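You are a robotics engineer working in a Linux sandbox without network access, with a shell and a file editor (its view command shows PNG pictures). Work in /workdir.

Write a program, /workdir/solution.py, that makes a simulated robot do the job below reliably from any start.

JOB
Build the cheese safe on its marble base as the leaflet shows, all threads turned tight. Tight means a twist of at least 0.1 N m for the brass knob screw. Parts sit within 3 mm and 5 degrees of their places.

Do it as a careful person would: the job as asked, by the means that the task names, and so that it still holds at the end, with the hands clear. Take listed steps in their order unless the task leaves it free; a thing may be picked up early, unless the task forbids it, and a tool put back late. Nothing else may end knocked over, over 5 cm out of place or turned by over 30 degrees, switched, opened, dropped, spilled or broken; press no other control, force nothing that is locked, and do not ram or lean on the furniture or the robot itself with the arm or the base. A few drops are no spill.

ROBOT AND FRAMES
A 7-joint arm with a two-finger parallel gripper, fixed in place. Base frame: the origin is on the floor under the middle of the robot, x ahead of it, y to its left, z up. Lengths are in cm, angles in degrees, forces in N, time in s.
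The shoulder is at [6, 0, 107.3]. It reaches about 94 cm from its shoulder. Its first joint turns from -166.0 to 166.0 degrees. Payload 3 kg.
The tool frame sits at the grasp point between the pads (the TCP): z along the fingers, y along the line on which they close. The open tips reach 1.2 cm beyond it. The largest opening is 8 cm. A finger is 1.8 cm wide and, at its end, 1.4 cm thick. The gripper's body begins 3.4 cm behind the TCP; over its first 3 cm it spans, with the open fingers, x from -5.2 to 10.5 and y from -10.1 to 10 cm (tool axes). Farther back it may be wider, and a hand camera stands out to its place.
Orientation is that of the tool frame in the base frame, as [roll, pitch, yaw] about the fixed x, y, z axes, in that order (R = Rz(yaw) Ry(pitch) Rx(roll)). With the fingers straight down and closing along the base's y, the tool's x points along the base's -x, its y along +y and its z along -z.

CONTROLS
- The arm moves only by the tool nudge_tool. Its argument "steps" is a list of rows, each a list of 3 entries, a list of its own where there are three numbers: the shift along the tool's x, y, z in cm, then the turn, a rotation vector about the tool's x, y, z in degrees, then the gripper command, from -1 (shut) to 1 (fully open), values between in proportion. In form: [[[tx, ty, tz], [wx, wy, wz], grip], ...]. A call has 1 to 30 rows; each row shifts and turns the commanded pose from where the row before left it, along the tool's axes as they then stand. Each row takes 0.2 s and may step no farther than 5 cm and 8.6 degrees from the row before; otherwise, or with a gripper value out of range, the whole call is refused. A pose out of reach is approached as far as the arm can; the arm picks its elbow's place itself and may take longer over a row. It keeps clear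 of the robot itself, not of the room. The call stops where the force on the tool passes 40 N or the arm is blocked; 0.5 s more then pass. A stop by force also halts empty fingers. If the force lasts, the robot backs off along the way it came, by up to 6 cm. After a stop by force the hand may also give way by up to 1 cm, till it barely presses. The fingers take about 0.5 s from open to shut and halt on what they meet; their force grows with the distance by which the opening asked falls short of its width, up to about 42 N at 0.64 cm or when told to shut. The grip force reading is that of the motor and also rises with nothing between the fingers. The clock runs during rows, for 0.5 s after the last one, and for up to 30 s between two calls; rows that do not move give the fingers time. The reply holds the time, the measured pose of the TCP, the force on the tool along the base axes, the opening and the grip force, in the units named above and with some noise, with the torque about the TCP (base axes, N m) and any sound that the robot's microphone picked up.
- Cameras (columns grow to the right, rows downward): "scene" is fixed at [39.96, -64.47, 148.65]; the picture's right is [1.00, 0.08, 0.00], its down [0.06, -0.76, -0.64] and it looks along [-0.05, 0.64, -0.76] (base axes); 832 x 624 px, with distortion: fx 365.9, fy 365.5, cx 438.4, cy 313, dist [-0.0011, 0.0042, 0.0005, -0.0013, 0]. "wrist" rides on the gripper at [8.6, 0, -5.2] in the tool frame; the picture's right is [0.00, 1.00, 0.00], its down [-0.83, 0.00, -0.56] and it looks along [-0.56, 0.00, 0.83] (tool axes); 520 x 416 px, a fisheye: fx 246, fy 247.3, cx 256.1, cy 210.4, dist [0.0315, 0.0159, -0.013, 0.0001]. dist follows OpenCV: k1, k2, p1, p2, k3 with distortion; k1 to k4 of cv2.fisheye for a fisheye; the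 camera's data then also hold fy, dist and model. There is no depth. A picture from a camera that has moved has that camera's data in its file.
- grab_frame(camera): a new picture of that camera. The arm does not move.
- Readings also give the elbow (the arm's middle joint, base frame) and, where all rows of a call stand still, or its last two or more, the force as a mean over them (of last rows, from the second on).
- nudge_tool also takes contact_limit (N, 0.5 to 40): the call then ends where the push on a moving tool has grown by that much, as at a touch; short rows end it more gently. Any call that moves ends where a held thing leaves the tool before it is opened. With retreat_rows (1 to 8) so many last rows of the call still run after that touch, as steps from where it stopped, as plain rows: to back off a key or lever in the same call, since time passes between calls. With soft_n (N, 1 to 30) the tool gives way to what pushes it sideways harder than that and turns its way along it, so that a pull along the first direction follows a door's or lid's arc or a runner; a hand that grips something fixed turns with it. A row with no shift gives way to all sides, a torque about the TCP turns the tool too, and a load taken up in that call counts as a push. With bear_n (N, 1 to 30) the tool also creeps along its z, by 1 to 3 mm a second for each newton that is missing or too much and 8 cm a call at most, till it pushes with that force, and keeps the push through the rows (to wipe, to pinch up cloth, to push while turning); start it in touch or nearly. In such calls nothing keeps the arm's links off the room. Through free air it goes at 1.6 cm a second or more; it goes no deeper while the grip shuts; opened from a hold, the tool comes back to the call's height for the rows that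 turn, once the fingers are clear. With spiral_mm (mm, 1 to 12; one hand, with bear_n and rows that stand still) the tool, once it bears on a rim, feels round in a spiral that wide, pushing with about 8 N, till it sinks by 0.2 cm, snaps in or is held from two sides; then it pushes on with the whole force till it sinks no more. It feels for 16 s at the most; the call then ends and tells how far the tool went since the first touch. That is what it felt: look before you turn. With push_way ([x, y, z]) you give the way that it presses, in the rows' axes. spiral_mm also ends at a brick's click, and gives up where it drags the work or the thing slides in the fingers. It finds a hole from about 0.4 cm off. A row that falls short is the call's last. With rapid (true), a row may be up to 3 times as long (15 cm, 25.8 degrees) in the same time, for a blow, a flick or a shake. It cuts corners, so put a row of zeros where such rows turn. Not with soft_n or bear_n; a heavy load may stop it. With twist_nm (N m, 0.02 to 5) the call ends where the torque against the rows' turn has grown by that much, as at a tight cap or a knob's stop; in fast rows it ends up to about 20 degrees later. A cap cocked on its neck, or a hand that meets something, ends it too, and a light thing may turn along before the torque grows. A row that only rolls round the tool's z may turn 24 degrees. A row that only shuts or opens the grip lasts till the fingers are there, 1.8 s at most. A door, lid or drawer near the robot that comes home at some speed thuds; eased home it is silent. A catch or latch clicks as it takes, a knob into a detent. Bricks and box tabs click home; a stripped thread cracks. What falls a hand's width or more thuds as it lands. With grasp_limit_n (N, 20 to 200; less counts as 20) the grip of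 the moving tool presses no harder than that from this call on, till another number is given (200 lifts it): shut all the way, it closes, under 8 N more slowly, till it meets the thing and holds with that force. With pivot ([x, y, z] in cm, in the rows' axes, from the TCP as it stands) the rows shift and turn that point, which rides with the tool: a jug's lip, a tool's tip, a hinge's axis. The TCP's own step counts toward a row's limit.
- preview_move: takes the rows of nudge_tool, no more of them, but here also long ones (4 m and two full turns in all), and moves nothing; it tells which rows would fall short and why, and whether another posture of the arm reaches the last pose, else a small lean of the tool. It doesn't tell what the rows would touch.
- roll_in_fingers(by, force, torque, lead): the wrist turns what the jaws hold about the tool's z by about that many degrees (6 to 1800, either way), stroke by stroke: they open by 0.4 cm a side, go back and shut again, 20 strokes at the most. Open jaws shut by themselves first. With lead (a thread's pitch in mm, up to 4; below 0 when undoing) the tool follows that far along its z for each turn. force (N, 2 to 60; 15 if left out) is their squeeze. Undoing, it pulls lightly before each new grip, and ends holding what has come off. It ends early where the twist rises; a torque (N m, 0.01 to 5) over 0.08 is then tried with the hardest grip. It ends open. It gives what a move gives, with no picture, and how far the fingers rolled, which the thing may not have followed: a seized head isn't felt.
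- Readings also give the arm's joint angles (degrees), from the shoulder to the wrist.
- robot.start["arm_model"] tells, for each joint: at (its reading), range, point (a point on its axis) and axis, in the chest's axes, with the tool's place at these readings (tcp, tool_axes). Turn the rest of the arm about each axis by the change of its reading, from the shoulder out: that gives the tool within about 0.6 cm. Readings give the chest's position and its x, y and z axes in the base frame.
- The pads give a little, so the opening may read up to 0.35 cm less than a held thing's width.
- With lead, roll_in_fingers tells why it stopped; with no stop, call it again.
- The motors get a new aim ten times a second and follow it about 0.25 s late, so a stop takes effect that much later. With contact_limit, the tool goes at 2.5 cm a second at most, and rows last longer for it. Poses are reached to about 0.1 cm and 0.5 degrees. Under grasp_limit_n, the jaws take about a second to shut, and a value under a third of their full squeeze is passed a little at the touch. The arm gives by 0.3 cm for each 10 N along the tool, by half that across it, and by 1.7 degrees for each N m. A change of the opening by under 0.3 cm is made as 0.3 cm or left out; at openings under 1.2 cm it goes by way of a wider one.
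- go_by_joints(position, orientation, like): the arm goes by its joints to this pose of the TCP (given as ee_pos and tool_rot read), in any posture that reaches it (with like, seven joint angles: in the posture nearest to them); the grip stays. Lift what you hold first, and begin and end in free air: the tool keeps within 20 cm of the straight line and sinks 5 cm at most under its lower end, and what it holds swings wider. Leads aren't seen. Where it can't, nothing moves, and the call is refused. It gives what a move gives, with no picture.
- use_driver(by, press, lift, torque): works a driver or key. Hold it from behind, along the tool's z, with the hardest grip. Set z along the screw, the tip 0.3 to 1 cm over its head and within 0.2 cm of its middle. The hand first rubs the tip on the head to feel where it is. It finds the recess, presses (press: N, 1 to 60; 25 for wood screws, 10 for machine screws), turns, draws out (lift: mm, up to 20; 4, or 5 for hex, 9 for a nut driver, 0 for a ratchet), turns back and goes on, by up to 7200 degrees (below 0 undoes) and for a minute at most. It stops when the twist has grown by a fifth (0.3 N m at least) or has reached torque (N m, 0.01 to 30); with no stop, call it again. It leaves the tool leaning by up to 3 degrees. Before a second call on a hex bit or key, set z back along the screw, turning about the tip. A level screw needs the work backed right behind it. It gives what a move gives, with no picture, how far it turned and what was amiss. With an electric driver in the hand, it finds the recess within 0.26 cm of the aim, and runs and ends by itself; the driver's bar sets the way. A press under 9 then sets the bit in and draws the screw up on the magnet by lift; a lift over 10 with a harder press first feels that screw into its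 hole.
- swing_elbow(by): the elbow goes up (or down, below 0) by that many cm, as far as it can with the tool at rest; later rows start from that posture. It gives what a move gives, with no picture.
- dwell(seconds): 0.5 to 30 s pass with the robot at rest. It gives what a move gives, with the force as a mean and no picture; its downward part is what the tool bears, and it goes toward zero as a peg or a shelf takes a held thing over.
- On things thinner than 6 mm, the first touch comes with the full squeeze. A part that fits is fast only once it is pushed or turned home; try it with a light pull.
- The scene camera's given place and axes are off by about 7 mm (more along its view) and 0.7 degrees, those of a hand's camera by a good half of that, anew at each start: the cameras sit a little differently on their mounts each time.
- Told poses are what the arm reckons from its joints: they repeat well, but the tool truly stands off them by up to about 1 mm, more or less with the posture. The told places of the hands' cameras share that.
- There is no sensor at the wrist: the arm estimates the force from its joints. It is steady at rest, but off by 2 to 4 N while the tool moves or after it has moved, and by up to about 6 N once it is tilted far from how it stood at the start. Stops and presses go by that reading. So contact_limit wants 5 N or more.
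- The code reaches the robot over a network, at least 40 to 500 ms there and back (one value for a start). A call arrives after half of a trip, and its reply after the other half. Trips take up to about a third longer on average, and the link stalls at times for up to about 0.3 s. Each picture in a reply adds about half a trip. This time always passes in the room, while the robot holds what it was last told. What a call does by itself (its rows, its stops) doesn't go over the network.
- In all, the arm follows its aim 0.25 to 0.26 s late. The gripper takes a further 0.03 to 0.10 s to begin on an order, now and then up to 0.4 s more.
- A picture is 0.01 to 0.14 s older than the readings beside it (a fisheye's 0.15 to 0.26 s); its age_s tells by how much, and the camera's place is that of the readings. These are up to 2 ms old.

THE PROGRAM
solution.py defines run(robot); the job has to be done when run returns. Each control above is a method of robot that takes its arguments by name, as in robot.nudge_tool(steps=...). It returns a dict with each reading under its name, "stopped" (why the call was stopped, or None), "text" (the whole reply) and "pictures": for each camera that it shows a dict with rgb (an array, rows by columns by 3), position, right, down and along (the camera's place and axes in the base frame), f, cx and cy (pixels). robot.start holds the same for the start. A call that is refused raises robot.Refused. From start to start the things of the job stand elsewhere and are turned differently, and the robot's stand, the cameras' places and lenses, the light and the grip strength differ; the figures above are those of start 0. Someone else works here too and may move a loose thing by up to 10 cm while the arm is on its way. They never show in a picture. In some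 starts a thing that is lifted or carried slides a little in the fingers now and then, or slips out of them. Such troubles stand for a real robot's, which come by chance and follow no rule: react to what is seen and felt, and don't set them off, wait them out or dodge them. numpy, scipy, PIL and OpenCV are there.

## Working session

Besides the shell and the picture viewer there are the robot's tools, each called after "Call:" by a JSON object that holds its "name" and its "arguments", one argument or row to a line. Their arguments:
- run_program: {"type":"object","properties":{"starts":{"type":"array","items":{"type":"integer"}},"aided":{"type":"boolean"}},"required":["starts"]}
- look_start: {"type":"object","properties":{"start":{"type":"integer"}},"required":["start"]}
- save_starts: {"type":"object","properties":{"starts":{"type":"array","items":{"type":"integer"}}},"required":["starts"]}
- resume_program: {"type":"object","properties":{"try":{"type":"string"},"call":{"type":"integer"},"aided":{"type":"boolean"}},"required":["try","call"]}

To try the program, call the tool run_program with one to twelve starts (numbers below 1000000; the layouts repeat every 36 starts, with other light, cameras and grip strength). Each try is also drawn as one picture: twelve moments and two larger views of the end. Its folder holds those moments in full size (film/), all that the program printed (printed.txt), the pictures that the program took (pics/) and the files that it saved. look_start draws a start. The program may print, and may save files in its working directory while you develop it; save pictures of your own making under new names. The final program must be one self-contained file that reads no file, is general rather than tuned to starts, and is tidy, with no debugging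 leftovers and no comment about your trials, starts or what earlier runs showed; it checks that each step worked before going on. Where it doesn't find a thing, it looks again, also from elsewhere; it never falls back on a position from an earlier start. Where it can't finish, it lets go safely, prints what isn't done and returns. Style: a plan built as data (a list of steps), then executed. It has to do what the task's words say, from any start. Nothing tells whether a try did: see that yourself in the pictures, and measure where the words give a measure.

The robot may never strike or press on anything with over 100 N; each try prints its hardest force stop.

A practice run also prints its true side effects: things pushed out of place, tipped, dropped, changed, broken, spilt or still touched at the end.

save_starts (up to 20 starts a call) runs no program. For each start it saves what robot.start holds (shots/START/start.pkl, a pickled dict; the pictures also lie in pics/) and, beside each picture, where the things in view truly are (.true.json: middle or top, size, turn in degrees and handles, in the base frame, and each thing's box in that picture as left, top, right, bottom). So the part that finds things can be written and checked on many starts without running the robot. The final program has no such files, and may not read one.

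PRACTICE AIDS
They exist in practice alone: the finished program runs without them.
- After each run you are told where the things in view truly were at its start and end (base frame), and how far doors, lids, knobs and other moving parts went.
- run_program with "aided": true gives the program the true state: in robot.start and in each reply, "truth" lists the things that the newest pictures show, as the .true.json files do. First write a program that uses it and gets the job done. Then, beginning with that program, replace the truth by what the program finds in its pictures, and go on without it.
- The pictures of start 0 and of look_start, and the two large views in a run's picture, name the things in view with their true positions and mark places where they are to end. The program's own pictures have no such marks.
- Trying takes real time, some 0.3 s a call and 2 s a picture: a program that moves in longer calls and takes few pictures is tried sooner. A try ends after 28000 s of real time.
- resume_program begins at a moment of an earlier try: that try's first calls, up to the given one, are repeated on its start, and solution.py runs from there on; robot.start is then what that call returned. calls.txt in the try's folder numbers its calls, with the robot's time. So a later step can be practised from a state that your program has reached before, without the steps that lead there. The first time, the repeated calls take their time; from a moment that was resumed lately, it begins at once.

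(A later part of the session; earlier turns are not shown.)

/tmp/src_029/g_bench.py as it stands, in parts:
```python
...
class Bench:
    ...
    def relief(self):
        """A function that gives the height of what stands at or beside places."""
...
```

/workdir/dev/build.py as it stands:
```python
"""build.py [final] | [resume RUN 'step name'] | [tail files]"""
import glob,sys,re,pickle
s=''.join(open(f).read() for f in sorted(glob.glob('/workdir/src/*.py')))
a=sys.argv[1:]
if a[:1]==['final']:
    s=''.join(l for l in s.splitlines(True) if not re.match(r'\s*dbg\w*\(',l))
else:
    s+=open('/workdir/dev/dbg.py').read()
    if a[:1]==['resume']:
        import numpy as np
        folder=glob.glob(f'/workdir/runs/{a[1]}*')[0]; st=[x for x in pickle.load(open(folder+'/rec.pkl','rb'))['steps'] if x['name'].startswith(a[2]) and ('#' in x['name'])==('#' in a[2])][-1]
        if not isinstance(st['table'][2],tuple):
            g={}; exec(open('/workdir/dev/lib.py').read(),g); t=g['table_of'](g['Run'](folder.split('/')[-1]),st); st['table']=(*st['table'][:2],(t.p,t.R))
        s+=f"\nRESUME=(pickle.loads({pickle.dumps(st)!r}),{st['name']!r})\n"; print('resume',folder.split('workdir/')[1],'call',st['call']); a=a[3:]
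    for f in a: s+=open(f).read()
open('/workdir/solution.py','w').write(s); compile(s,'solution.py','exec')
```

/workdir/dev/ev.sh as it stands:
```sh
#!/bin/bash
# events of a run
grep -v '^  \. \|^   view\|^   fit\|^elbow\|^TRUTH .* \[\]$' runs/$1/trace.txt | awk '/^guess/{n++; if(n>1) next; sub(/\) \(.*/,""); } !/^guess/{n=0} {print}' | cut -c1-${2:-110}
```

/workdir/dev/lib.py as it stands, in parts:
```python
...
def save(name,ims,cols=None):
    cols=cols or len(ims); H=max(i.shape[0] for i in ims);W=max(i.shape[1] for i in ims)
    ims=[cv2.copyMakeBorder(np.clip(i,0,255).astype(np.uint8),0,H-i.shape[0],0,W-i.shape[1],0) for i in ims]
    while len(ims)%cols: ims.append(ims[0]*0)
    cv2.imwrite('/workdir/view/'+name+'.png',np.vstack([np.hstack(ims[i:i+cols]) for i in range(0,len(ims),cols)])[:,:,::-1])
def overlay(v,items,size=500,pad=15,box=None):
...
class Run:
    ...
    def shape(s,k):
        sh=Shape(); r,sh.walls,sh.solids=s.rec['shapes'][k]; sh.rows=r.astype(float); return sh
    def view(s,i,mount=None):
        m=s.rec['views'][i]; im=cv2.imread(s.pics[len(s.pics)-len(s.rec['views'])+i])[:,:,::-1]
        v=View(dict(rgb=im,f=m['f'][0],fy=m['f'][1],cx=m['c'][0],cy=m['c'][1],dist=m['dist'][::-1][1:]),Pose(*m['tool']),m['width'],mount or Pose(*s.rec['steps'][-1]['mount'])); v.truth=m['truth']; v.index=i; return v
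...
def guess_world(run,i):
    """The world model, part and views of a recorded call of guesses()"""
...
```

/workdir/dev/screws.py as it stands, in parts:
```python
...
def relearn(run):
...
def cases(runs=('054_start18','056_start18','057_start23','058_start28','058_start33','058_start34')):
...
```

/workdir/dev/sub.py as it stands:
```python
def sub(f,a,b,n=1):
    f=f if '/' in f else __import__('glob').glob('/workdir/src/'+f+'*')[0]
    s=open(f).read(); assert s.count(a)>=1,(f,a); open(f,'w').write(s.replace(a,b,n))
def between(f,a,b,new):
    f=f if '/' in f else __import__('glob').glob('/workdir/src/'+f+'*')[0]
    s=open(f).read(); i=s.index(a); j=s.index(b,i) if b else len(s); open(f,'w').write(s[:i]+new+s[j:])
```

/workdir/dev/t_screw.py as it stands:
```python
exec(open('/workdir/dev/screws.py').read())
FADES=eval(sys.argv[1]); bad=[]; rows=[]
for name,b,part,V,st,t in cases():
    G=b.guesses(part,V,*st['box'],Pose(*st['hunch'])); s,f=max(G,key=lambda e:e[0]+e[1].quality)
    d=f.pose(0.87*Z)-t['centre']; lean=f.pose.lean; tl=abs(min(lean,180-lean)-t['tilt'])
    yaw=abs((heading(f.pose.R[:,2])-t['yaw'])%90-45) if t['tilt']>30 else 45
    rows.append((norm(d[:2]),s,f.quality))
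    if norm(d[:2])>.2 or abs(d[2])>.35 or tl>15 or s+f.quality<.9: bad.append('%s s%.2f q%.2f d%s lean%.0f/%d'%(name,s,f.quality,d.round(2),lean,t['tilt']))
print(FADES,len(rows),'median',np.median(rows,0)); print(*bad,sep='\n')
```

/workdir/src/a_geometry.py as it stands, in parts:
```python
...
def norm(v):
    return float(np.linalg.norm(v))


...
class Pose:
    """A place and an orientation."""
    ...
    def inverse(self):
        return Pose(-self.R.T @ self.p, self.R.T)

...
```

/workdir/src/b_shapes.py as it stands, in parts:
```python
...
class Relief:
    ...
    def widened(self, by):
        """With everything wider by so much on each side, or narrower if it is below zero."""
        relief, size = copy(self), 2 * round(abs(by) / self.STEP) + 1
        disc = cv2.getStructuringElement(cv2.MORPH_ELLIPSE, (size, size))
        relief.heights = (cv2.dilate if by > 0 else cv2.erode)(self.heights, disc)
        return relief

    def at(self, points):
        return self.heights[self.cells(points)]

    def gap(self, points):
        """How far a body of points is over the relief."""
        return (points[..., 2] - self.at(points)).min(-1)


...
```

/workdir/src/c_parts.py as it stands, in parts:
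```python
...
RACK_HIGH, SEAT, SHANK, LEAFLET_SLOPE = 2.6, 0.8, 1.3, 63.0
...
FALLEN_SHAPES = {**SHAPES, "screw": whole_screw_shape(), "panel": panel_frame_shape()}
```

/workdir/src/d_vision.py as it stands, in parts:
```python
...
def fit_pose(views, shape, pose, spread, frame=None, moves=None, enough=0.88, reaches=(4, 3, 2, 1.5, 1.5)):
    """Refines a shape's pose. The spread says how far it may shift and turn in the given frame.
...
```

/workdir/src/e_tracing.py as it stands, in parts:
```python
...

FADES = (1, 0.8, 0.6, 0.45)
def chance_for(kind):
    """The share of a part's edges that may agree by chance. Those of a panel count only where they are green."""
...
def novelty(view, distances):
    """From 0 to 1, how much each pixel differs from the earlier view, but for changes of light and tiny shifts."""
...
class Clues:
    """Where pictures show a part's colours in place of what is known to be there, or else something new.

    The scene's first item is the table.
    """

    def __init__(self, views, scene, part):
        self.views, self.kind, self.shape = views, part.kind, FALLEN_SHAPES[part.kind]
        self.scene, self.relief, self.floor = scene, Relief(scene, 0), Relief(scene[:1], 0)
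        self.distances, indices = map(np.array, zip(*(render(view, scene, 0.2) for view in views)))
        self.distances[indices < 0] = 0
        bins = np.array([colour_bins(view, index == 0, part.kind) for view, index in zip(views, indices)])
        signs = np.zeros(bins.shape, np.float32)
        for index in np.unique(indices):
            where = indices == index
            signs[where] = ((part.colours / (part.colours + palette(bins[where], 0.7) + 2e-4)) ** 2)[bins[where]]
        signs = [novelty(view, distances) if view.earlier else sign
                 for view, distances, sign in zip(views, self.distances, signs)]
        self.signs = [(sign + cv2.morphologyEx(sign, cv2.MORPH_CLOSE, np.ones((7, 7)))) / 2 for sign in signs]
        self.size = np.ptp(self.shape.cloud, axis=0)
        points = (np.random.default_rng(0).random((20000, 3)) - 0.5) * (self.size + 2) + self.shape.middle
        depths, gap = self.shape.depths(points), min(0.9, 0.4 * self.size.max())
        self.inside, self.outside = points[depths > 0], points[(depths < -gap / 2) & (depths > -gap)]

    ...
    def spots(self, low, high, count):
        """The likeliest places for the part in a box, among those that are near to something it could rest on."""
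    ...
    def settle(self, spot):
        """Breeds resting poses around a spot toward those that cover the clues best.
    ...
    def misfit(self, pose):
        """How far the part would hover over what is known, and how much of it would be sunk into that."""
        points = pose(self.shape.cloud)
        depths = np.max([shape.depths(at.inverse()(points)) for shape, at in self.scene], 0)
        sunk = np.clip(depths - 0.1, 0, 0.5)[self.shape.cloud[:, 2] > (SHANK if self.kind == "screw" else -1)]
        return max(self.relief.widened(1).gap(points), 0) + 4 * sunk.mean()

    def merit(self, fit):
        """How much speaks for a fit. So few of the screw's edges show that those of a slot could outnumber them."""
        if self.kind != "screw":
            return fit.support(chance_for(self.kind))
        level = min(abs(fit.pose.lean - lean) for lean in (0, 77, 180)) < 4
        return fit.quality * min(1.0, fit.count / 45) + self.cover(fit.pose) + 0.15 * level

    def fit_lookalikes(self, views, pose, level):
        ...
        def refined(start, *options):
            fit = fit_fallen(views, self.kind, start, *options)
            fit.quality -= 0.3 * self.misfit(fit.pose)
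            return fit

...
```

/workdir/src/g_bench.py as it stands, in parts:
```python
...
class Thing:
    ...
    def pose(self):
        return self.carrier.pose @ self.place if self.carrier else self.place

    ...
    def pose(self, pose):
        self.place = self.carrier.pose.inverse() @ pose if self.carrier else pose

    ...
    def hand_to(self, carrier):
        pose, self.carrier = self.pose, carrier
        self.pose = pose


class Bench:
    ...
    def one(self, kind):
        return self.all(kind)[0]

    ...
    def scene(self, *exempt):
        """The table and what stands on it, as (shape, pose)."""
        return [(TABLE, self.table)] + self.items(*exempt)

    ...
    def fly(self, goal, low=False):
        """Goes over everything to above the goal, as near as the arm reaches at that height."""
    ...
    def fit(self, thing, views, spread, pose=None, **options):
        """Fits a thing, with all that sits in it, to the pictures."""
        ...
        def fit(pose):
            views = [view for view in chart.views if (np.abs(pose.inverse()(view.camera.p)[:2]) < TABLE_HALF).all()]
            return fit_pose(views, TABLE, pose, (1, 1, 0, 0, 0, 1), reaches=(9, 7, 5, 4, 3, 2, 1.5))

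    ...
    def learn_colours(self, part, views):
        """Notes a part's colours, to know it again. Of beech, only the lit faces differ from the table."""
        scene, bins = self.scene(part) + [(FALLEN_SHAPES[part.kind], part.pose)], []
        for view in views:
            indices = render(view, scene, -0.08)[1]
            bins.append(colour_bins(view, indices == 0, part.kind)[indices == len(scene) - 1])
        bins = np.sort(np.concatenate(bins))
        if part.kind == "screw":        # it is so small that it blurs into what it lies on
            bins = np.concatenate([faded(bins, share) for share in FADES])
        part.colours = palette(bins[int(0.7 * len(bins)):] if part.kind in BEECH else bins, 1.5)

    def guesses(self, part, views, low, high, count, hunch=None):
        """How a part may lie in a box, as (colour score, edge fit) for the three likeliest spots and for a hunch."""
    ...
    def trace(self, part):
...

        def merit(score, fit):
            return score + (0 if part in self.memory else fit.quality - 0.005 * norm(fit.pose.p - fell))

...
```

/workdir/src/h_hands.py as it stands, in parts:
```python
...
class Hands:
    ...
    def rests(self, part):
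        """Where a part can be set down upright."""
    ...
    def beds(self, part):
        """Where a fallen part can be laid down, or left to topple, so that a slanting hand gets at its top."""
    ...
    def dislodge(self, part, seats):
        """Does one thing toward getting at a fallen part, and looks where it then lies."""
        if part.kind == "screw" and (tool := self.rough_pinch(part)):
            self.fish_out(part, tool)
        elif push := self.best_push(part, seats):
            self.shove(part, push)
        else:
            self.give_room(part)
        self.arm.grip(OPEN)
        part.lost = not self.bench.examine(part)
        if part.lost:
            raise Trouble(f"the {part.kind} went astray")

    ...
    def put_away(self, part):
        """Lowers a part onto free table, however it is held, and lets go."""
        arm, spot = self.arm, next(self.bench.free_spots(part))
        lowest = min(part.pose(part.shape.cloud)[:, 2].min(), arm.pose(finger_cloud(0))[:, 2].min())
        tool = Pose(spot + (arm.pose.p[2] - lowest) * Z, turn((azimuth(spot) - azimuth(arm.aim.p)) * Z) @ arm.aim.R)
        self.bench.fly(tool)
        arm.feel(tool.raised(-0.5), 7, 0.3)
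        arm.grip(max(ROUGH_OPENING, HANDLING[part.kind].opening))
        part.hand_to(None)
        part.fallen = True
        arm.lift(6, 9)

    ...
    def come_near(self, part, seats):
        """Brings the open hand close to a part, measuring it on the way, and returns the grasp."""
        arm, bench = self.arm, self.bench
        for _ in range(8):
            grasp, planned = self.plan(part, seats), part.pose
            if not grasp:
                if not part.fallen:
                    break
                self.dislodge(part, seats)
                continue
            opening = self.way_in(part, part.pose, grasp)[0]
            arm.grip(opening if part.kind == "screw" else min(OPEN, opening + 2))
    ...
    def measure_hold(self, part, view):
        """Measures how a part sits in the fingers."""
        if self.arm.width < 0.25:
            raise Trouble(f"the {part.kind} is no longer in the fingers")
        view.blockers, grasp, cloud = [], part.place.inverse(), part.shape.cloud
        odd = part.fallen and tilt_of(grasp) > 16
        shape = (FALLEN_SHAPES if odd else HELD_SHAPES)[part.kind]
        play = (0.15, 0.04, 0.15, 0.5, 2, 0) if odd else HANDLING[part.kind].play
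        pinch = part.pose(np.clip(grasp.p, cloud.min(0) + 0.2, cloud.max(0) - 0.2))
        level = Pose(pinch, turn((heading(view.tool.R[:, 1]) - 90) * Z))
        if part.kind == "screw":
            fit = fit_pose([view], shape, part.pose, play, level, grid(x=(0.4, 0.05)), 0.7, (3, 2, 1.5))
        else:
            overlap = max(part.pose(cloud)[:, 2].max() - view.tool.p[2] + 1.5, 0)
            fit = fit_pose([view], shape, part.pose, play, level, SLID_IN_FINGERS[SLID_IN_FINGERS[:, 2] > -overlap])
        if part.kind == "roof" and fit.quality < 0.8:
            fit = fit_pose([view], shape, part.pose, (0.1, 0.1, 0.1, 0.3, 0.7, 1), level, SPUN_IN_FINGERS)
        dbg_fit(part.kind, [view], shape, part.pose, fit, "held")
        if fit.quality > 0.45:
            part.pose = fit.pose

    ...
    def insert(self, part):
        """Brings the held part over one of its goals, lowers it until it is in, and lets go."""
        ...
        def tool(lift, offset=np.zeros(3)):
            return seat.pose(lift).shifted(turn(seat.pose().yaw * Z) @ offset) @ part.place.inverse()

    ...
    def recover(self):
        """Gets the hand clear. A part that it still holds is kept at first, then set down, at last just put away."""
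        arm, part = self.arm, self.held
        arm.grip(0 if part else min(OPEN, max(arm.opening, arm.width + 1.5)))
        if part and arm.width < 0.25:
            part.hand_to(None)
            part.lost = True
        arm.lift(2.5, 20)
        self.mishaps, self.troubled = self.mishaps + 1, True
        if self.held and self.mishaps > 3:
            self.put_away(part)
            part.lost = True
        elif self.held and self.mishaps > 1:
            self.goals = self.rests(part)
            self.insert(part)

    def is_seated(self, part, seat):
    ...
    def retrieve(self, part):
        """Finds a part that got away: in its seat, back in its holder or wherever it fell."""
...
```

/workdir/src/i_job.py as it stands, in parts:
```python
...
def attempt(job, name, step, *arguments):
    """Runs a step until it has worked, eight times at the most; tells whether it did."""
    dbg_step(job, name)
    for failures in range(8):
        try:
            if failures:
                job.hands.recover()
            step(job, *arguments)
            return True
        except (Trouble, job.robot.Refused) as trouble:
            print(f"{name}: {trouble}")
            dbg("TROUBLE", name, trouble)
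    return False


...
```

```bash
cd /workdir && python3 - <<'E'
import sys; sys.path.insert(0,'dev')
from sub import *
sub('e_t','''            fit.quality -= 0.3 * self.misfit(fit.pose)
''','''            fit.quality = fit.quality * min(1.0, fit.count / 45) - 0.3 * self.misfit(fit.pose)
''')
sub('e_t','fit.quality * min(1.0, fit.count / 45) + self.cover','fit.quality + self.cover')
E
(python3 dev/t_screw.py "(1,1,.8,.6)" > /tmp/a.txt 2>&1 &  python3 dev/t_screw.py "(1,.8,.6,.45)" > /tmp/b.txt 2>&1; wait); cat /tmp/a.txt /tmp/b.txt; bash dev/ev.sh 058_start33 150 | awk '/STEP run the screw/{f=1} /STEP tighten/{f=0} f' | cut -c1-120
```

```text
(1, 1, 0.8, 0.6) 31 median [0.084 0.486 0.728]
54_18:13 s0.43 q0.75 d[ 0.58 -0.11 -0.79] lean180/77
56_18:10 s0.36 q0.52 d[-0.41 -0.13 -0.05] lean1/114
56_18:11 s0.39 q0.47 d[-0.44 -0.2  -0.81] lean79/114
(1, 0.8, 0.6, 0.45) 31 median [0.082 0.454 0.713]
54_18:13 s0.39 q0.78 d[ 0.58 -0.11 -0.78] lean180/77
56_18:10 s0.32 q0.59 d[-0.37  0.03 -0.46] lean13/114
56_18:11 s0.35 q0.49 d[-0.66  0.17 -0.34] lean77/114
58_33:12 s0.43 q0.53 d[-0.   -0.07  1.26] lean179/0
STEP run the screw into the knob call 388 cpu 178
WILL DROP after 39.87
grasp screw yaw -50.0 tilt 10.0 (0.38, 10.0, 0.0) [0.   0.   2.76] to base 0.0
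width screw 0.89
TROUBLE run the screw into the knob it slipped out of the fingers
SNAP run the screw into the knob#23 call 427
TRACE screw [67.71 24.68 74.32]
guess screw (0.71, 0.67) 335 [66.94 22.99 74.45] 71.09 (0.49, 0.59, 0.51, 0.67, 0.66
TRUTH screw [([66.9, 23.0, 74.4], 97.0, 77)]
guess screw (0.36, 0.5) 198 [66.71 22.58 74.73] 179.4 (0.5, 0.47, 0.57, 0.57, 0.53, 0.51
TRUTH screw [([66.9, 23.0, 74.4], 97.0, 77)]
grasp screw yaw -0.0 tilt 135.0 (0.44, 44.7, 179.4) [ 0.4  0.  -0.3] to None 90.0
width screw 0.0
TROUBLE run the screw into the knob the fingers missed the screw
SNAP run the screw into the knob#24 call 484
TRACE screw [66.71 22.59 74.32]
guess screw (0.71, 0.58) 330 [66.91 23.02 74.52] 80.76 (0.57, 0.54, 0.61, 0.57, 0.58
TRUTH screw [([66.9, 23.0, 74.4], 97.0, 77)]
grasp screw yaw 180.0 tilt 165.0 (0.14, 15.85, 179.03) [-0.79  0.    0.04] to None 90.0
width screw 0.96
stuck screw [0.  0.1 0. ] [ 0.42 -0.07  0.1 ]
guess screw (0.41, 0.7) 193 [34.25 55.17 74.51] 76.62 (0.51, 0.7, 0.51, 0.57, 0.3, 0.52
TRUTH screw [([34.3, 55.2, 74.4], 54.0, 77)]
grasp screw yaw -0.0 tilt 70.0 (0.87, 6.62, 76.62) [0.86 0.   1.76] to None 0.0
width screw 0.96
down screw [0. 0. 0.] 0.3 -0.03
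guess screw (0.26, 0.55) 185 [67.4  29.27 77.06] 77.07 (0.48, 0.55, 0.52, 0.48, 0.51, 0.42
TRUTH screw [([67.4, 29.1, 76.1], -57.0, 0)]
grasp screw yaw -0.0 tilt 85.0 (0.82, 7.93, 77.07) [0.86 0.   2.15] to None 0.0
width screw 0.0
TROUBLE run the screw into the knob the fingers missed the screw
SNAP run the screw into the knob#25 call 602
TRACE screw [68.08 28.78 74.32]
guess screw (0.69, 0.58) 149 [67.53 28.92 76.46] 14.27 (0.56, 0.49, 0.53, 0.58, 0.52
TRUTH screw [([67.6, 29.0, 76.1], -46.0, 0)]
grasp screw yaw -135.0 tilt 10.0 (0.48, 9.9, 0.1) [0.   0.   2.76] to base 0.0
width screw 0.92
down screw [0. 0. 0.] 0.0 -0.06
screw top 0.4
```

```bash
cd /workdir && python3 - <<'E'
import sys; sys.path.insert(0,'dev')
from sub import *
sub('e_t','FADES = (1, 0.8, 0.6, 0.45)\n','')
sub('g','for share in FADES]','for share in (1, 1, 0.8, 0.6)]')
E
cat > /tmp/t3.py <<'E'
exec(open('/workdir/dev/screws.py').read())
ims=[]
def dbg(*a): print(*[tuple(round(float(y),2) for y in x) if isinstance(x,tuple) else x for x in a])
for name,b,part,V,st,t in cases(('054_start18',)):
    if not name.endswith(':13'): continue
    print(t['centre'],b.one('base').pose.p,st['hunch'][0])
    G=b.guesses(part,V,*st['box'],Pose(*st['hunch']))
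    for s,f in G: ims+=[overlay(v,[(FALLEN_SHAPES['screw'],f.pose)],260,pad=25) for v in V[:3]]
save('t',ims,6)
E
python3 /tmp/t3.py
```

```text
[54.5, 37.4, 87.8] [51.423 42.997 74.016] [55.321 37.27  87.607]
guess screw (0.43, 0.75) 60 [55.084 37.292 87.023] 179.9230711996993 (0.37, 0.67, 0.75, 0.69, 0.68, 0.59) (0.0, 76.0, 180.0, 72.0, 73.0, 79.0)
```

View /workdir/view/t.png

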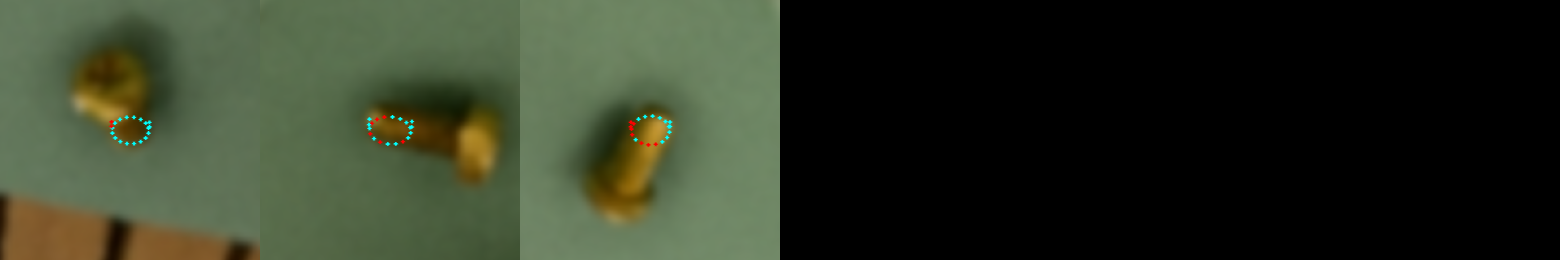

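```bash
cd /workdir && python3 - <<'E'
import sys; sys.path.insert(0,'dev')
from sub import *
between('e_t','''        depths = np.max([shape.depths(at''','''    def merit''','''        if self.kind == "screw":        # its shank may be in a slot
            depths = (self.relief.widened(-0.25).at(points) - points[:, 2])[self.shape.cloud[:, 2] > SHANK]
        else:
            depths = np.max([shape.depths(at.inverse()(points)) for shape, at in self.scene], 0)
        return max(self.relief.widened(1).gap(points), 0) + 4 * np.clip(depths - 0.1, 0, 0.5).mean()

''')
sub('dev/t_screw.py','FADES=eval(sys.argv[1]); ',"FADES=0; ")
E
grep -n "class Relief" -A42 src/b_shapes.py; python3 dev/t_screw.py
```

```text
114:class Relief:
115-    """The heights of some (shape, pose) items over a floor, as a map."""
116-
117-    STEP, CORNER, SIZE = 0.25, np.array([-50, -75]), 760
118-
119-    def __init__(self, items, floor):
120-        self.heights = np.full((self.SIZE, self.SIZE), floor, np.float32)
121-        for shape, pose in items:
122-            corners, back = self.cells(pose(shape.cloud)), pose.inverse()
123-            i, j = np.mgrid[tuple(slice(c.min(), c.max() + 1) for c in corners)].reshape(2, -1)
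124-            feet = np.c_[self.CORNER + self.STEP * np.c_[i, j], np.zeros(len(i))]
125-            tops = 1e6 * (1 - shape.entries(back(feet.mean(0) + 1e6 * Z), back(feet), 0))
126-            self.heights[i, j] = np.maximum(self.heights[i, j], tops)
127-
128-    def cells(self, points):
129-        cells = np.clip((points[..., :2] - self.CORNER) / self.STEP + 0.5, 0, self.SIZE - 1).astype(int)
130-        return cells[..., 0], cells[..., 1]
131-
132-    def widened(self, by):
133-        """With everything wider by so much on each side, or narrower if it is below zero."""
134-        relief, size = copy(self), 2 * round(abs(by) / self.STEP) + 1
135-        disc = cv2.getStructuringElement(cv2.MORPH_ELLIPSE, (size, size))
136-        relief.heights = (cv2.dilate if by > 0 else cv2.erode)(self.heights, disc)
137-        return relief
138-
139-    def at(self, points):
140-        return self.heights[self.cells(points)]
141-
142-    def gap(self, points):
143-        """How far a body of points is over the relief."""
144-        return (points[..., 2] - self.at(points)).min(-1)
145-
146-
147-def rectangle(length, width, x=0.0, y=0.0):
148-    return [(x + i * length / 2, y + j * width / 2) for i, j in ((1, 1), (-1, 1), (-1, -1), (1, -1))]
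149-
0 31 median [0.083 0.486 0.717]
56_18:10 s0.36 q0.52 d[-0.41 -0.13 -0.05] lean1/114
56_18:11 s0.39 q0.47 d[-0.44 -0.2  -0.81] lean79/114
```

```bash
cd /workdir && cat > dev/t_screw2.py <<'E'
exec(open('/workdir/dev/screws.py').read())
mode=sys.argv[1]
for run in ('054_start18','056_start18','057_start23','058_start28','058_start33','058_start34'):
    rec=Run(run).rec; col=relearn(run)[0]
    for i,g in enumerate(rec.get('guesses',[])):
        if g['things'][g['part']][0]=='screw' and g['hunch'] is None:
            R,b,part,V,st=guess_world(run,i); part.colours=col
            t=[t for v in V for t in v.truth if 'brass' in t['name']]
            if not t: print(run,i,'no truth'); continue
            if mode=='colour':
                for v in V: v.earlier=None
            C=Clues(V,b.scene(part),part); S=list(C.spots(*st['box']))
            G=sorted(((C.settle(s)[0],norm(s-t[0]['centre'])) for s in S),reverse=True)
            print(run,i,len(V),'true %.2f'%max([s for s,d in G if d<1.5],default=0),'false %.2f'%max([s for s,d in G if d>=1.5],default=0),t[0]['centre'])
E
(python3 dev/t_screw2.py colour > /tmp/a.txt 2>&1 &  python3 dev/t_screw2.py novel > /tmp/b.txt 2>&1; wait); paste /tmp/a.txt <(cut -d' ' -f4-7 /tmp/b.txt)
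```

```text
054_start18 0 10 true 0.26 false 0.17 [58.8, 23.6, 74.4]	true 0.74 false 0.21
054_start18 3 10 true 0.48 false 0.26 [68.2, 24.8, 76.1]	true 0.54 false 0.22
054_start18 7 10 true 0.49 false 0.16 [67.1, 25.6, 76.1]	true 0.58 false 0.27
054_start18 9 10 true 0.51 false 0.26 [66.9, 25.9, 76.1]	true 0.64 false 0.25
054_start18 12 10 true 0.34 false 0.21 [54.5, 37.4, 87.8]	true 0.77 false 0.27
054_start18 15 10 true 0.52 false 0.20 [68.1, 25.0, 76.1]	true 0.63 false 0.22
056_start18 0 10 true 0.40 false 0.18 [62.2, 25.8, 74.4]	true 0.71 false 0.41
056_start18 4 10 true 0.42 false 0.17 [50.0, 33.2, 87.8]	true 0.76 false 0.69
056_start18 7 10 true 0.37 false 0.22 [58.9, 17.1, 74.8]	true 0.75 false 0.27
056_start18 9 10 true 0.37 false 0.19 [57.5, 29.4, 74.8]	true 0.70 false 0.22
058_start33 4 10 true 0.34 false 0.31 [66.9, 23.0, 74.4]	true 0.71 false 0.46
058_start33 7 10 true 0.31 false 0.30 [66.9, 23.0, 74.4]	true 0.71 false 0.15
058_start33 11 10 true 0.48 false 0.29 [67.6, 29.0, 76.1]	true 0.69 false 0.29
058_start34 5 10 true 0.51 false 0.12 [49.1, 38.6, 74.4]	true 0.63 false 0.53
058_start34 8 10 true 0.45 false 0.18 [49.4, 38.1, 74.4]	true 0.62 false 0.64
058_start34 11 10 true 0.48 false 0.15 [49.4, 38.1, 74.4]	true 0.62 false 0.64
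```

```bash
cd /workdir && python3 - <<'E'
import sys; sys.path.insert(0,'dev')
from sub import *
sub('e_t','''        signs = [novelty(view, distances) if view.earlier else sign
''','''        signs = [(sign + novelty(view, distances)) / 2 if view.earlier else sign
''')
sub('e_t','''    """Where pictures show a part's colours in place of what is known to be there, or else something new.''','''    """Where pictures show a part's colours in place of what is known to be there, and something new.''')
sub('h','''            if part.lost:
                self.retrieve(part)''','''            if part.lost or part.hemmed_in:
                self.retrieve(part)''')
sub('h','''        part.hand_to(None)
        bench.fly(arm.aim)''','''        part.hand_to(None)
        part.hemmed_in = False
        bench.fly(arm.aim)''')
E
python3 dev/t_screw2.py novel | cut -d' ' -f1,2,4-7 | paste - - ; echo "CAP[0]=800; TRIES[0]=4" > dev/e12.py; python3 dev/build.py resume 058_start35 'tighten the screw#' dev/e12.py; grep SNAP runs/058_start35/trace.txt
```

```text
054_start18 0 true 0.49 false 0.10	054_start18 3 true 0.48 false 0.14
054_start18 7 true 0.51 false 0.17	054_start18 9 true 0.55 false 0.13
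054_start18 12 true 0.53 false 0.17	054_start18 15 true 0.55 false 0.13
056_start18 0 true 0.52 false 0.25	056_start18 4 true 0.56 false 0.09
056_start18 7 true 0.55 false 0.13	056_start18 9 true 0.50 false 0.14
058_start33 4 true 0.52 false 0.21	058_start33 7 true 0.50 false 0.15
058_start33 11 true 0.55 false 0.15	058_start34 5 true 0.54 false 0.16
058_start34 8 true 0.50 false 0.32	058_start34 11 true 0.52 false 0.32
resume runs/058_start35 call 840
SNAP slide in panel 1#14 call 201
SNAP put on the roof#19 call 362
SNAP tighten the screw#24 call 512
SNAP tighten the screw#25 call 640
SNAP tighten the screw#26 call 758
SNAP tighten the screw#27 call 840
```

```bash
cd /workdir && python3 dev/build.py resume 058_start35 'tighten the screw#24' dev/e12.py
```

```text
resume runs/058_start35 call 512
```

Call:
{"name": "resume_program", "arguments": {
  "try": "runs/058_start35",
  "call": 512,
  "aided": true
}}

```text
start 35: the program crashed; ended at 2297 s after 289 calls; force stops 0; side effects: cs driver on the floor; picture: runs/059_start35/film.png
truly, at the start (base frame, cm): marble base middle [41.3, 55.0, 82.1], turned -33.0 degrees; beech spacer sleeve middle [30.2, 43.4, 76.1], turned 29.0 degrees; round cheese shelf middle [19.0, 50.0, 75.1], turned -48.0 degrees; grooved post middle [3.1, 61.8, 80.8], turned -42.0 degrees; grooved post middle [7.5, 57.8, 80.8], turned -42.0 degrees; grooved post middle [11.6, 62.3, 80.8], turned -42.0 degrees; grooved post middle [7.1, 66.3, 80.8], turned -42.0 degrees; gauze panel middle [54.9, 33.6, 79.7], turned -27.0 degrees; gauze panel middle [56.8, 37.1, 79.7], turned -27.0 degrees; gauze panel middle [58.6, 40.7, 79.7], turned -27.0 degrees; gauze panel middle [60.4, 44.3, 79.7], turned -27.0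 degrees; green safe roof middle [22.2, 79.4, 75.4], turned 151.0 degrees; white china knob middle [45.9, 31.4, 75.0], turned 149.0 degrees; brass knob screw middle [66.1, 17.1, 78.0], turned -18.0 degrees; post holder middle [7.3, 62.0, 75.1], turned -42.0 degrees
truly, at the end (base frame, cm): marble base middle [41.3, 55.0, 82.1], turned -33.0 degrees; grooved post middle [31.6, 52.8, 80.8], turned -33.0 degrees; grooved post middle [39.2, 64.7, 80.8], turned -123.0 degrees; gauze panel middle [35.4, 58.7, 81.1], turned 58.0 degrees; green safe roof middle [41.2, 55.0, 87.6], turned 148.0 degrees; white china knob middle [41.3, 55.0, 90.0], turned -177.0 degrees; brass knob screw middle [41.3, 55.0, 90.5], turned -178.0 degrees
tighten the screw: the driver does not go in
tighten the screw: the driver does not go in
tighten the screw: the arm was stopped (stopped in row 4: the force on the tool changed by as much as was asked; the commanded pose now lies on the row's line, as far along as the tool got)
tighten the screw: the arm was stopped (stopped in row 4: the force on the tool changed by as much as was asked; the commanded pose now lies on the row's line, as far along as the tool got)
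too many calls
```

```bash
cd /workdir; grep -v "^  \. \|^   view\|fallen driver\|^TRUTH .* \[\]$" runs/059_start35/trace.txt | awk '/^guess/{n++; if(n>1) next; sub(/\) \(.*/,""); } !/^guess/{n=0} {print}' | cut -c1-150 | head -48
```

```text
STEP tighten the screw call 514 cpu 1
TRACE driver [69.09 26.28 74.37]
TRUTH driver [([72.8, 36.6, 75.5], -107.0, 0)]
guess driver (0.48, 0.82) 487 [72.72 36.36 75.32] 87.02 (0.64, 0.41, 0.82
TRUTH driver [([72.8, 36.6, 75.5], -107.0, 0)]
   fit 48  block [9] q1.00 n86 [ 0.   -0.04 -0.01  0.    0.   -0.01] | [66.97 19.85 74.06] -18.07 T [-0.03 -0.05  0.11] -0 tilt 0
push driver [-0.7  -2.19  0.  ] from [72.72 36.42 75.36] toward [72.26 34.99 75.67] [75.88 47.5  76.05]
MOVED driver [72.8 36.6 75.5] -> [72.1 34.6 75.7] calls 539 540
guess driver (0.43, 0.72) 277 [71.98 34.41 75.44] 86.31 (0.34, 0.68, 0.41, 0.72
TRUTH driver [([72.1, 34.6, 75.5], -108.0, 0)]
grasp driver yaw 180.0 tilt 85.0 (0.99, 3.86, 86.31) [ 0.   0.  16.5] to None 90.0
width driver 3.33
   fit 72 held driver [15] q0.65 n79 [-0.02 -0.04 -0.   -0.33 -0.22 -0.  ] | [64.7  10.55 78.67] 167.62 T [ 0.05  0.12 -0.02] 47 tilt 6
   fit 73 held driver [16] q0.62 n79 [-0.01  0.01  0.13  0.28  0.16  0.  ] | [64.78 10.61 76.93] -89.47 T [0.03 0.08 0.09] 150 tilt 6
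stuck driver [0. 0. 0.] [-0.29  0.03 -0.01]
guess driver (0.43, 0.77) 284 [69.9   1.72 75.38] 86.69 (0.59, 0.67, 0.68, 0.77
TRUTH driver [([69.9, 1.7, 75.5], 121.0, 0)]
   fit 86  block [20] q1.00 n86 [-0.11 -0.28 -0.01  0.    0.   -0.13] | [66.86 19.57 74.06] -18.2 T [-0.04 -0.13  0.11] -0 tilt 0
grasp driver yaw 90.0 tilt 70.0 (0.99, 18.94, 86.69) [-0.   -0.7  16.76] to block 0.0
width driver 3.35
   fit 89 held driver [23] q0.60 n68 [ 0.14  0.58  0.01  1.68 -0.32 -0.  ] | [67.91 23.06 81.64] -18.45 T [ 0.08  0.55 -0.06] 85 tilt 87
   fit 90 held driver [24] q0.70 n70 [ 0.35  1.13 -0.12  3.77 -1.17  0.  ] | [68.04 23.6  79.  ] -18.46 T [ 0.17  0.99 -0.22] 86 tilt 86
down driver [0. 0. 0.] 0.0 3.56
   fit 91 held driver [25] q0.70 n71 [-0.37 -0.62  0.22 -1.76  1.17 -0.01] | [67.39 21.78 79.24] -18.3 T [ 0.01  0.6  -0.07] 85 tilt 82
stuck driver [0. 0. 0.] [ 0.01 -0.06 -0.22]
   fit 92 held driver [26] q0.65 n72 [ 0.01  0.06  0.01  0.15  0.01 -0.  ] | [67.8  22.5  79.06] -18.28 T [ 0.05  0.71 -0.14] 81 tilt 83
stuck driver [0.  0.3 0. ] [-0.01  0.33 -0.19]
   fit 93 held driver [27] q0.69 n74 [ 0.18  0.57 -0.17  2.1  -0.61  0.  ] | [68.04 23.35 78.84] -18.25 T [ 0.06  0.79 -0.27] 80 tilt 84
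stuck driver [ 0.  -0.3  0. ] [ 0.12 -0.24 -0.44]
down driver [ 0.  -0.3  0. ] 0.0 3.56
   fit 94 held driver [28] q0.64 n74 [-0.06 -0.12  0.   -0.48  0.22 -0.  ] | [67.75 22.14 79.08] -18.26 T [ 0.12  0.79 -0.32] 78 tilt 81
   fit 95 held driver [29] q0.72 n74 [-0.02 -0.11 -0.   -0.37  0.09  0.  ] | [68.01 22.3  78.82] -18.29 T [ 0.06  0.82 -0.28] 81 tilt 82
stuck driver [-0.3  0.   0. ] [-0.35  0.07 -0.42]
down driver [-0.3  0.   0. ] 0.0 3.57
   fit 96 held driver [30] q0.62 n74 [-0.06 -0.23 -0.01 -0.77  0.18  0.  ] | [67.41 22.39 79.07] -18.32 T [ 0.07  0.66 -0.23] 81 tilt 82
stuck driver [0.3 0.3 0. ] [ 0.28  0.26 -0.4 ]
   fit 97 held driver [31] q0.65 n72 [-0.21 -0.74  0.09 -2.5   0.66  0.  ] | [67.92 21.92 79.17] -18.3 T [-0.02  0.36 -0.14] 80 tilt 83
stuck driver [-0.3 -0.3  0. ] [-0.35 -0.36 -0.33]
   fit 98 held driver [32] q0.68 n76 [ 0.49  1.64  0.04  5.82 -1.71  0.01] | [67.83 23.88 79.09] -18.29 T [ 0.17  1.04 -0.26] 77 tilt 85
down driver [ 0.3 -0.3  0. ] 0.0 3.55
   fit 99 held driver [33] q0.66 n76 [-0.11 -0.32 -0.01 -1.14  0.41  0.  ] | [67.93 21.78 79.01] -18.3 T [ 0.09  0.86 -0.29] 82 tilt 79
stuck driver [-0.3  0.3  0. ] [-0.28  0.44 -0.41]
   fit 100 held driver [34] q0.69 n72 [-0.13 -0.47 -0.05 -2.6   0.7   0.  ] | [67.53 22.5  79.  ] -18.31 T [ 0.07  0.9  -0.31] 82 tilt 81
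stuck driver [0.  0.6 0. ] [-0.02  0.62 -0.41]
   fit 101 held driver [35] q0.73 n74 [ 0.16  0.56  0.05  2.49 -0.73  0.  ] | [68.1  23.62 79.05] -18.18 T [ 0.1   0.95 -0.27] 80 tilt 83
stuck driver [ 0.  -0.6  0. ] [-0.02 -0.62 -0.45]
down driver [ 0.  -0.6  0. ] 0.0 3.55
   fit 102 held driver [36] q0.68 n73 [-0.1  -0.36 -0.02 -1.28  0.37 -0.  ] | [67.42 21.53 79.  ] -18.27 T [ 0.1   0.85 -0.3 ] 82 tilt 81
```

```bash
cd /workdir && sed -n 40,54p dev/lib.py; sed -n '/def driver_shape/,/^SHAPES/p' src/c_parts.py; cat > /tmp/t4.py <<'E'
exec(open('/workdir/dev/lib.py').read())
R=Run('059_start35'); ims=[]
for n in (89,90,91):
    kind,tag,vs,key,p,Rr,fp,fR,q=R.rec['fits'][n]
    v=R.view(vs[0][0]); v.camera=Pose(vs[0][1],vs[0][2]); v.blockers=[]
    ims.append(overlay(v,[(FALLEN_SHAPES['driver'],Pose(fp,fR))],600,box=(52,0,416)))
    print(v.tool.inverse()(Pose(fp,fR)(np.array([[0,0,0],[0,0,20.6]]))))
save('t',ims,3)
E
python3 /tmp/t4.py
```

```text
class Run:
    def __init__(s,name):
        s.dir=glob.glob(f'/workdir/runs/{name}')[0]; s.rec=pickle.load(open(s.dir+'/rec.pkl','rb')); s.pics=sorted(glob.glob(s.dir+'/pics/*_wrist.png'),key=lambda f:int(f.split('/')[-1].split('_')[0]))
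    def shape(s,k):
        sh=Shape(); r,sh.walls,sh.solids=s.rec['shapes'][k]; sh.rows=r.astype(float); return sh
    def view(s,i,mount=None):
        m=s.rec['views'][i]; im=cv2.imread(s.pics[len(s.pics)-len(s.rec['views'])+i])[:,:,::-1]
        v=View(dict(rgb=im,f=m['f'][0],fy=m['f'][1],cx=m['c'][0],cy=m['c'][1],dist=m['dist'][::-1][1:]),Pose(*m['tool']),m['width'],mount or Pose(*s.rec['steps'][-1]['mount'])); v.truth=m['truth']; v.index=i; return v
    def fit(s,n):
        kind,tag,views,k,p0,R0,p1,R1,q=s.rec['fits'][n]; V=[]
        for i,cp,cR,bl in views:
            v=s.view(i); v.camera=Pose(cp,cR); v.blockers=[(s.shape(kk),Pose(p,R)) for kk,p,R in bl]; V.append(v)
        return V,s.shape(k),Pose(p0,R0),Pose(p1,R1)
    def show(s,n,size=450,**k):
        V,sh,_,p=s.fit(n); return label(overlay(V[0],[(sh,p)],size,**k),f"{s.dir[14:]} fit{n} q{s.rec['fits'][n][-1]:.2f}")
def driver_shape():
    """Its origin is its tip. Its handle has flats toward x and y, and is wider along x."""
    shape = Shape().wall([(13.9, 1.5), (14.7, 1.58), (15.5, 1.62), (19.3, 1.63)], 0.4, oval=OVAL)
    shape.wall([(10.8, 1.32), (11.8, 1.27)], 0.3, BLUE, OVAL).wall([(0.8, 0.28), (8, 0.28)], 0.6)
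    for z, half_x, half_y in ((10.65, 1.2, 1.11), (12.93, 1.32, 1.22)):
        for out, half in ((X, half_x), (-X, half_x), (Y, half_y), (-Y, half_y)):
            side = np.cross(Z, out)
            shape.line(half * (out - 0.4 * side) + z * Z, half * (out + 0.4 * side) + z * Z, 0.15, -out)
    shape.drum(0.27, 0, 10.6).drum(1.1, 10.65, 14).drum(1.4, 14.5, DRIVER_LONG)
    shape.cloud = np.vstack([shape.cloud, Shape().drum(1.6, 14.5, 20).cloud])
    return shape


def leaflet_shape():
    """Its origin is the middle of its lower edge, and it leans back along y."""
    up = turn(LEAFLET_SLOPE * X) @ Y
    shape = Shape().line(-21 * X, 21 * X, 1.0, up, WHITE)
    for x in (-21, 21):
        shape.line(x * X, x * X + 29.7 * up, 1.0, -np.sign(x) * X, WHITE)
    return shape.include(Shape().block((-21, 0, -0.2), (21, 29.7, 0)), Pose(R=turn(LEAFLET_SLOPE * X)))


SHAPES = {"leaflet": leaflet_shape(), "base": base_shape(), "sleeve": sleeve_shape(), "shelf": shelf_shape(),
[[15.268  0.056  6.896]
 [-3.914 -0.024 -0.616]]
[[14.948  0.079  8.037]
 [-3.67  -0.031 -0.779]]
[[15.054  0.234  7.304]
 [-3.864 -0.078 -0.844]]
```

View /workdir/view/t.png

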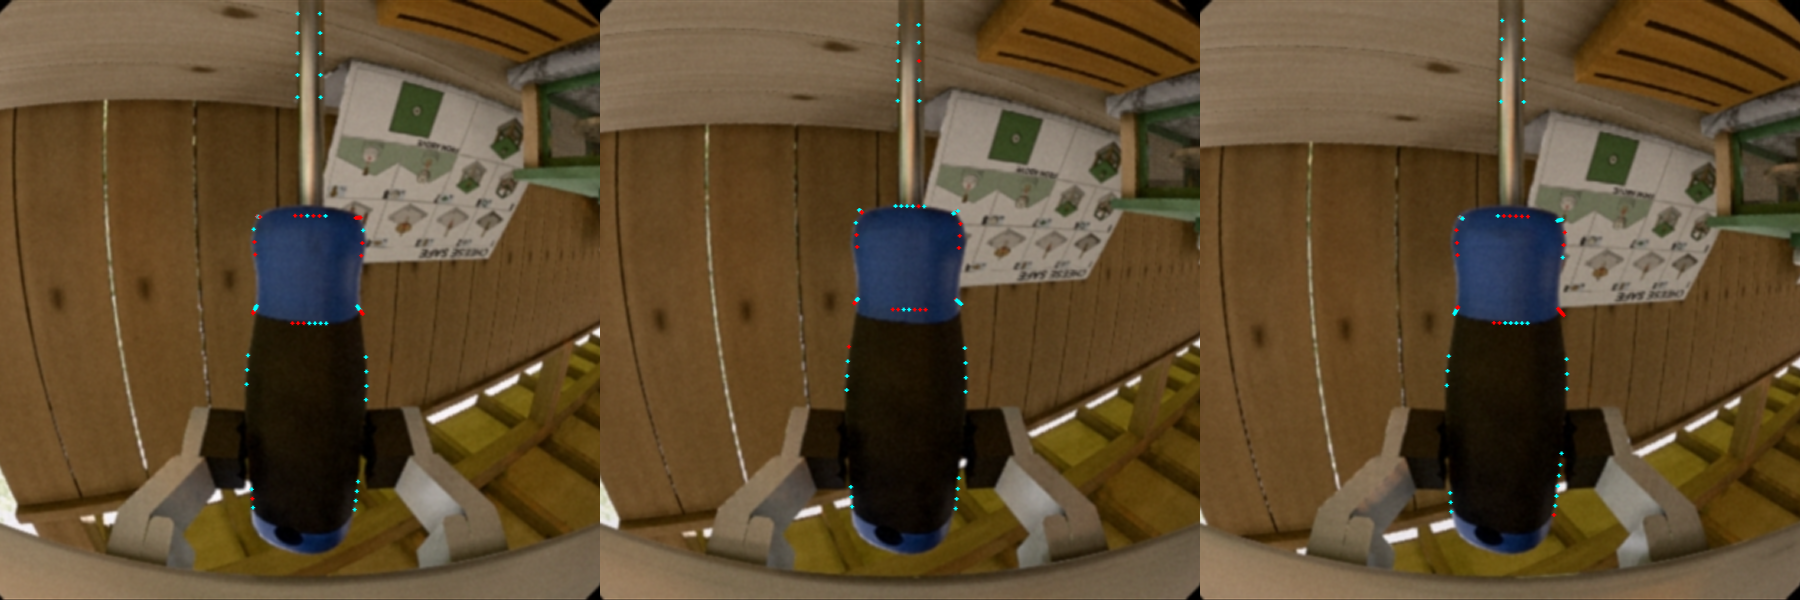

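```bash
cd /workdir && python3 - <<'E'
import sys; sys.path.insert(0,'dev')
from sub import *
sub('h','''        else:
            overlap = max(''','''        elif part.kind == "driver" and odd:     # with its tip out of sight, only a lean toward a finger shows
            fit = fit_pose([view], shape, part.pose, (0, 0.04, 0, 0.5, 0, 0), level)
        else:
            overlap = max(''')
sub('h','''            self.goals = self.rests(part)
            self.insert(part)
''','''            self.goals = self.mishaps > 2 and part.fallen and self.beds(part) or self.rests(part)
            self.insert(part)
''')
sub('i','eight times at the most','twelve times at the most'); sub('i','range(8)','range(12)')
E
python3 dev/build.py resume 058_start35 'tighten the screw#24' dev/e12.py
```

```text
resume runs/058_start35 call 512
```

Call:
{"name": "resume_program", "arguments": {
  "try": "runs/058_start35",
  "call": 512,
  "aided": true
}}

```text
start 35: the program ran to its end; ended at 1939 s after 126 calls; force stops 0; side effects: none; picture: runs/060_start35/film.png
truly, at the start (base frame, cm): marble base middle [41.3, 55.0, 82.1], turned -33.0 degrees; beech spacer sleeve middle [30.2, 43.4, 76.1], turned 29.0 degrees; round cheese shelf middle [19.0, 50.0, 75.1], turned -48.0 degrees; grooved post middle [3.1, 61.8, 80.8], turned -42.0 degrees; grooved post middle [7.5, 57.8, 80.8], turned -42.0 degrees; grooved post middle [11.6, 62.3, 80.8], turned -42.0 degrees; grooved post middle [7.1, 66.3, 80.8], turned -42.0 degrees; gauze panel middle [54.9, 33.6, 79.7], turned -27.0 degrees; gauze panel middle [56.8, 37.1, 79.7], turned -27.0 degrees; gauze panel middle [58.6, 40.7, 79.7], turned -27.0 degrees; gauze panel middle [60.4, 44.3, 79.7],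 turned -27.0 degrees; green safe roof middle [22.2, 79.4, 75.4], turned 151.0 degrees; white china knob middle [45.9, 31.4, 75.0], turned 149.0 degrees; brass knob screw middle [66.1, 17.1, 78.0], turned -18.0 degrees; post holder middle [7.3, 62.0, 75.1], turned -42.0 degrees
truly, at the end (base frame, cm): marble base middle [41.3, 55.0, 82.1], turned -33.0 degrees; beech spacer sleeve middle [41.3, 55.0, 78.3], turned 27.0 degrees; round cheese shelf middle [41.3, 55.0, 81.5], turned -77.0 degrees; grooved post middle [31.6, 52.8, 80.8], turned -33.0 degrees; grooved post middle [39.2, 64.7, 80.8], turned -123.0 degrees; grooved post middle [43.4, 45.3, 80.8], turned 57.0 degrees; grooved post middle [50.9, 57.1, 80.8], turned 148.0 degrees; gauze panel middle [35.4, 58.7, 81.1], turned 58.0 degrees; gauze panel middle [37.5, 49.1, 81.1], turned -33.0 degrees; gauze panel middle [47.2, 51.2, 81.1], turned 58.0 degrees; gauze panel middle [45.0, 60.8, 81.1], turned 147.0 degrees; green safe roof middle [41.2, 55.0, 87.6], turned 147.0 degrees; white china knob middle [41.3, 55.0, 90.0], turned -178.0 degrees; brass knob screw middle [41.3, 55.0, 90.5], turned 45.0 degrees; cross screwdriver middle [67.8, 22.1, 84.8], turned -116.0 degrees; screwdriver holder middle [67.0, 19.9, 76.2], turned -18.0 degrees
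The cheese safe is built.
```

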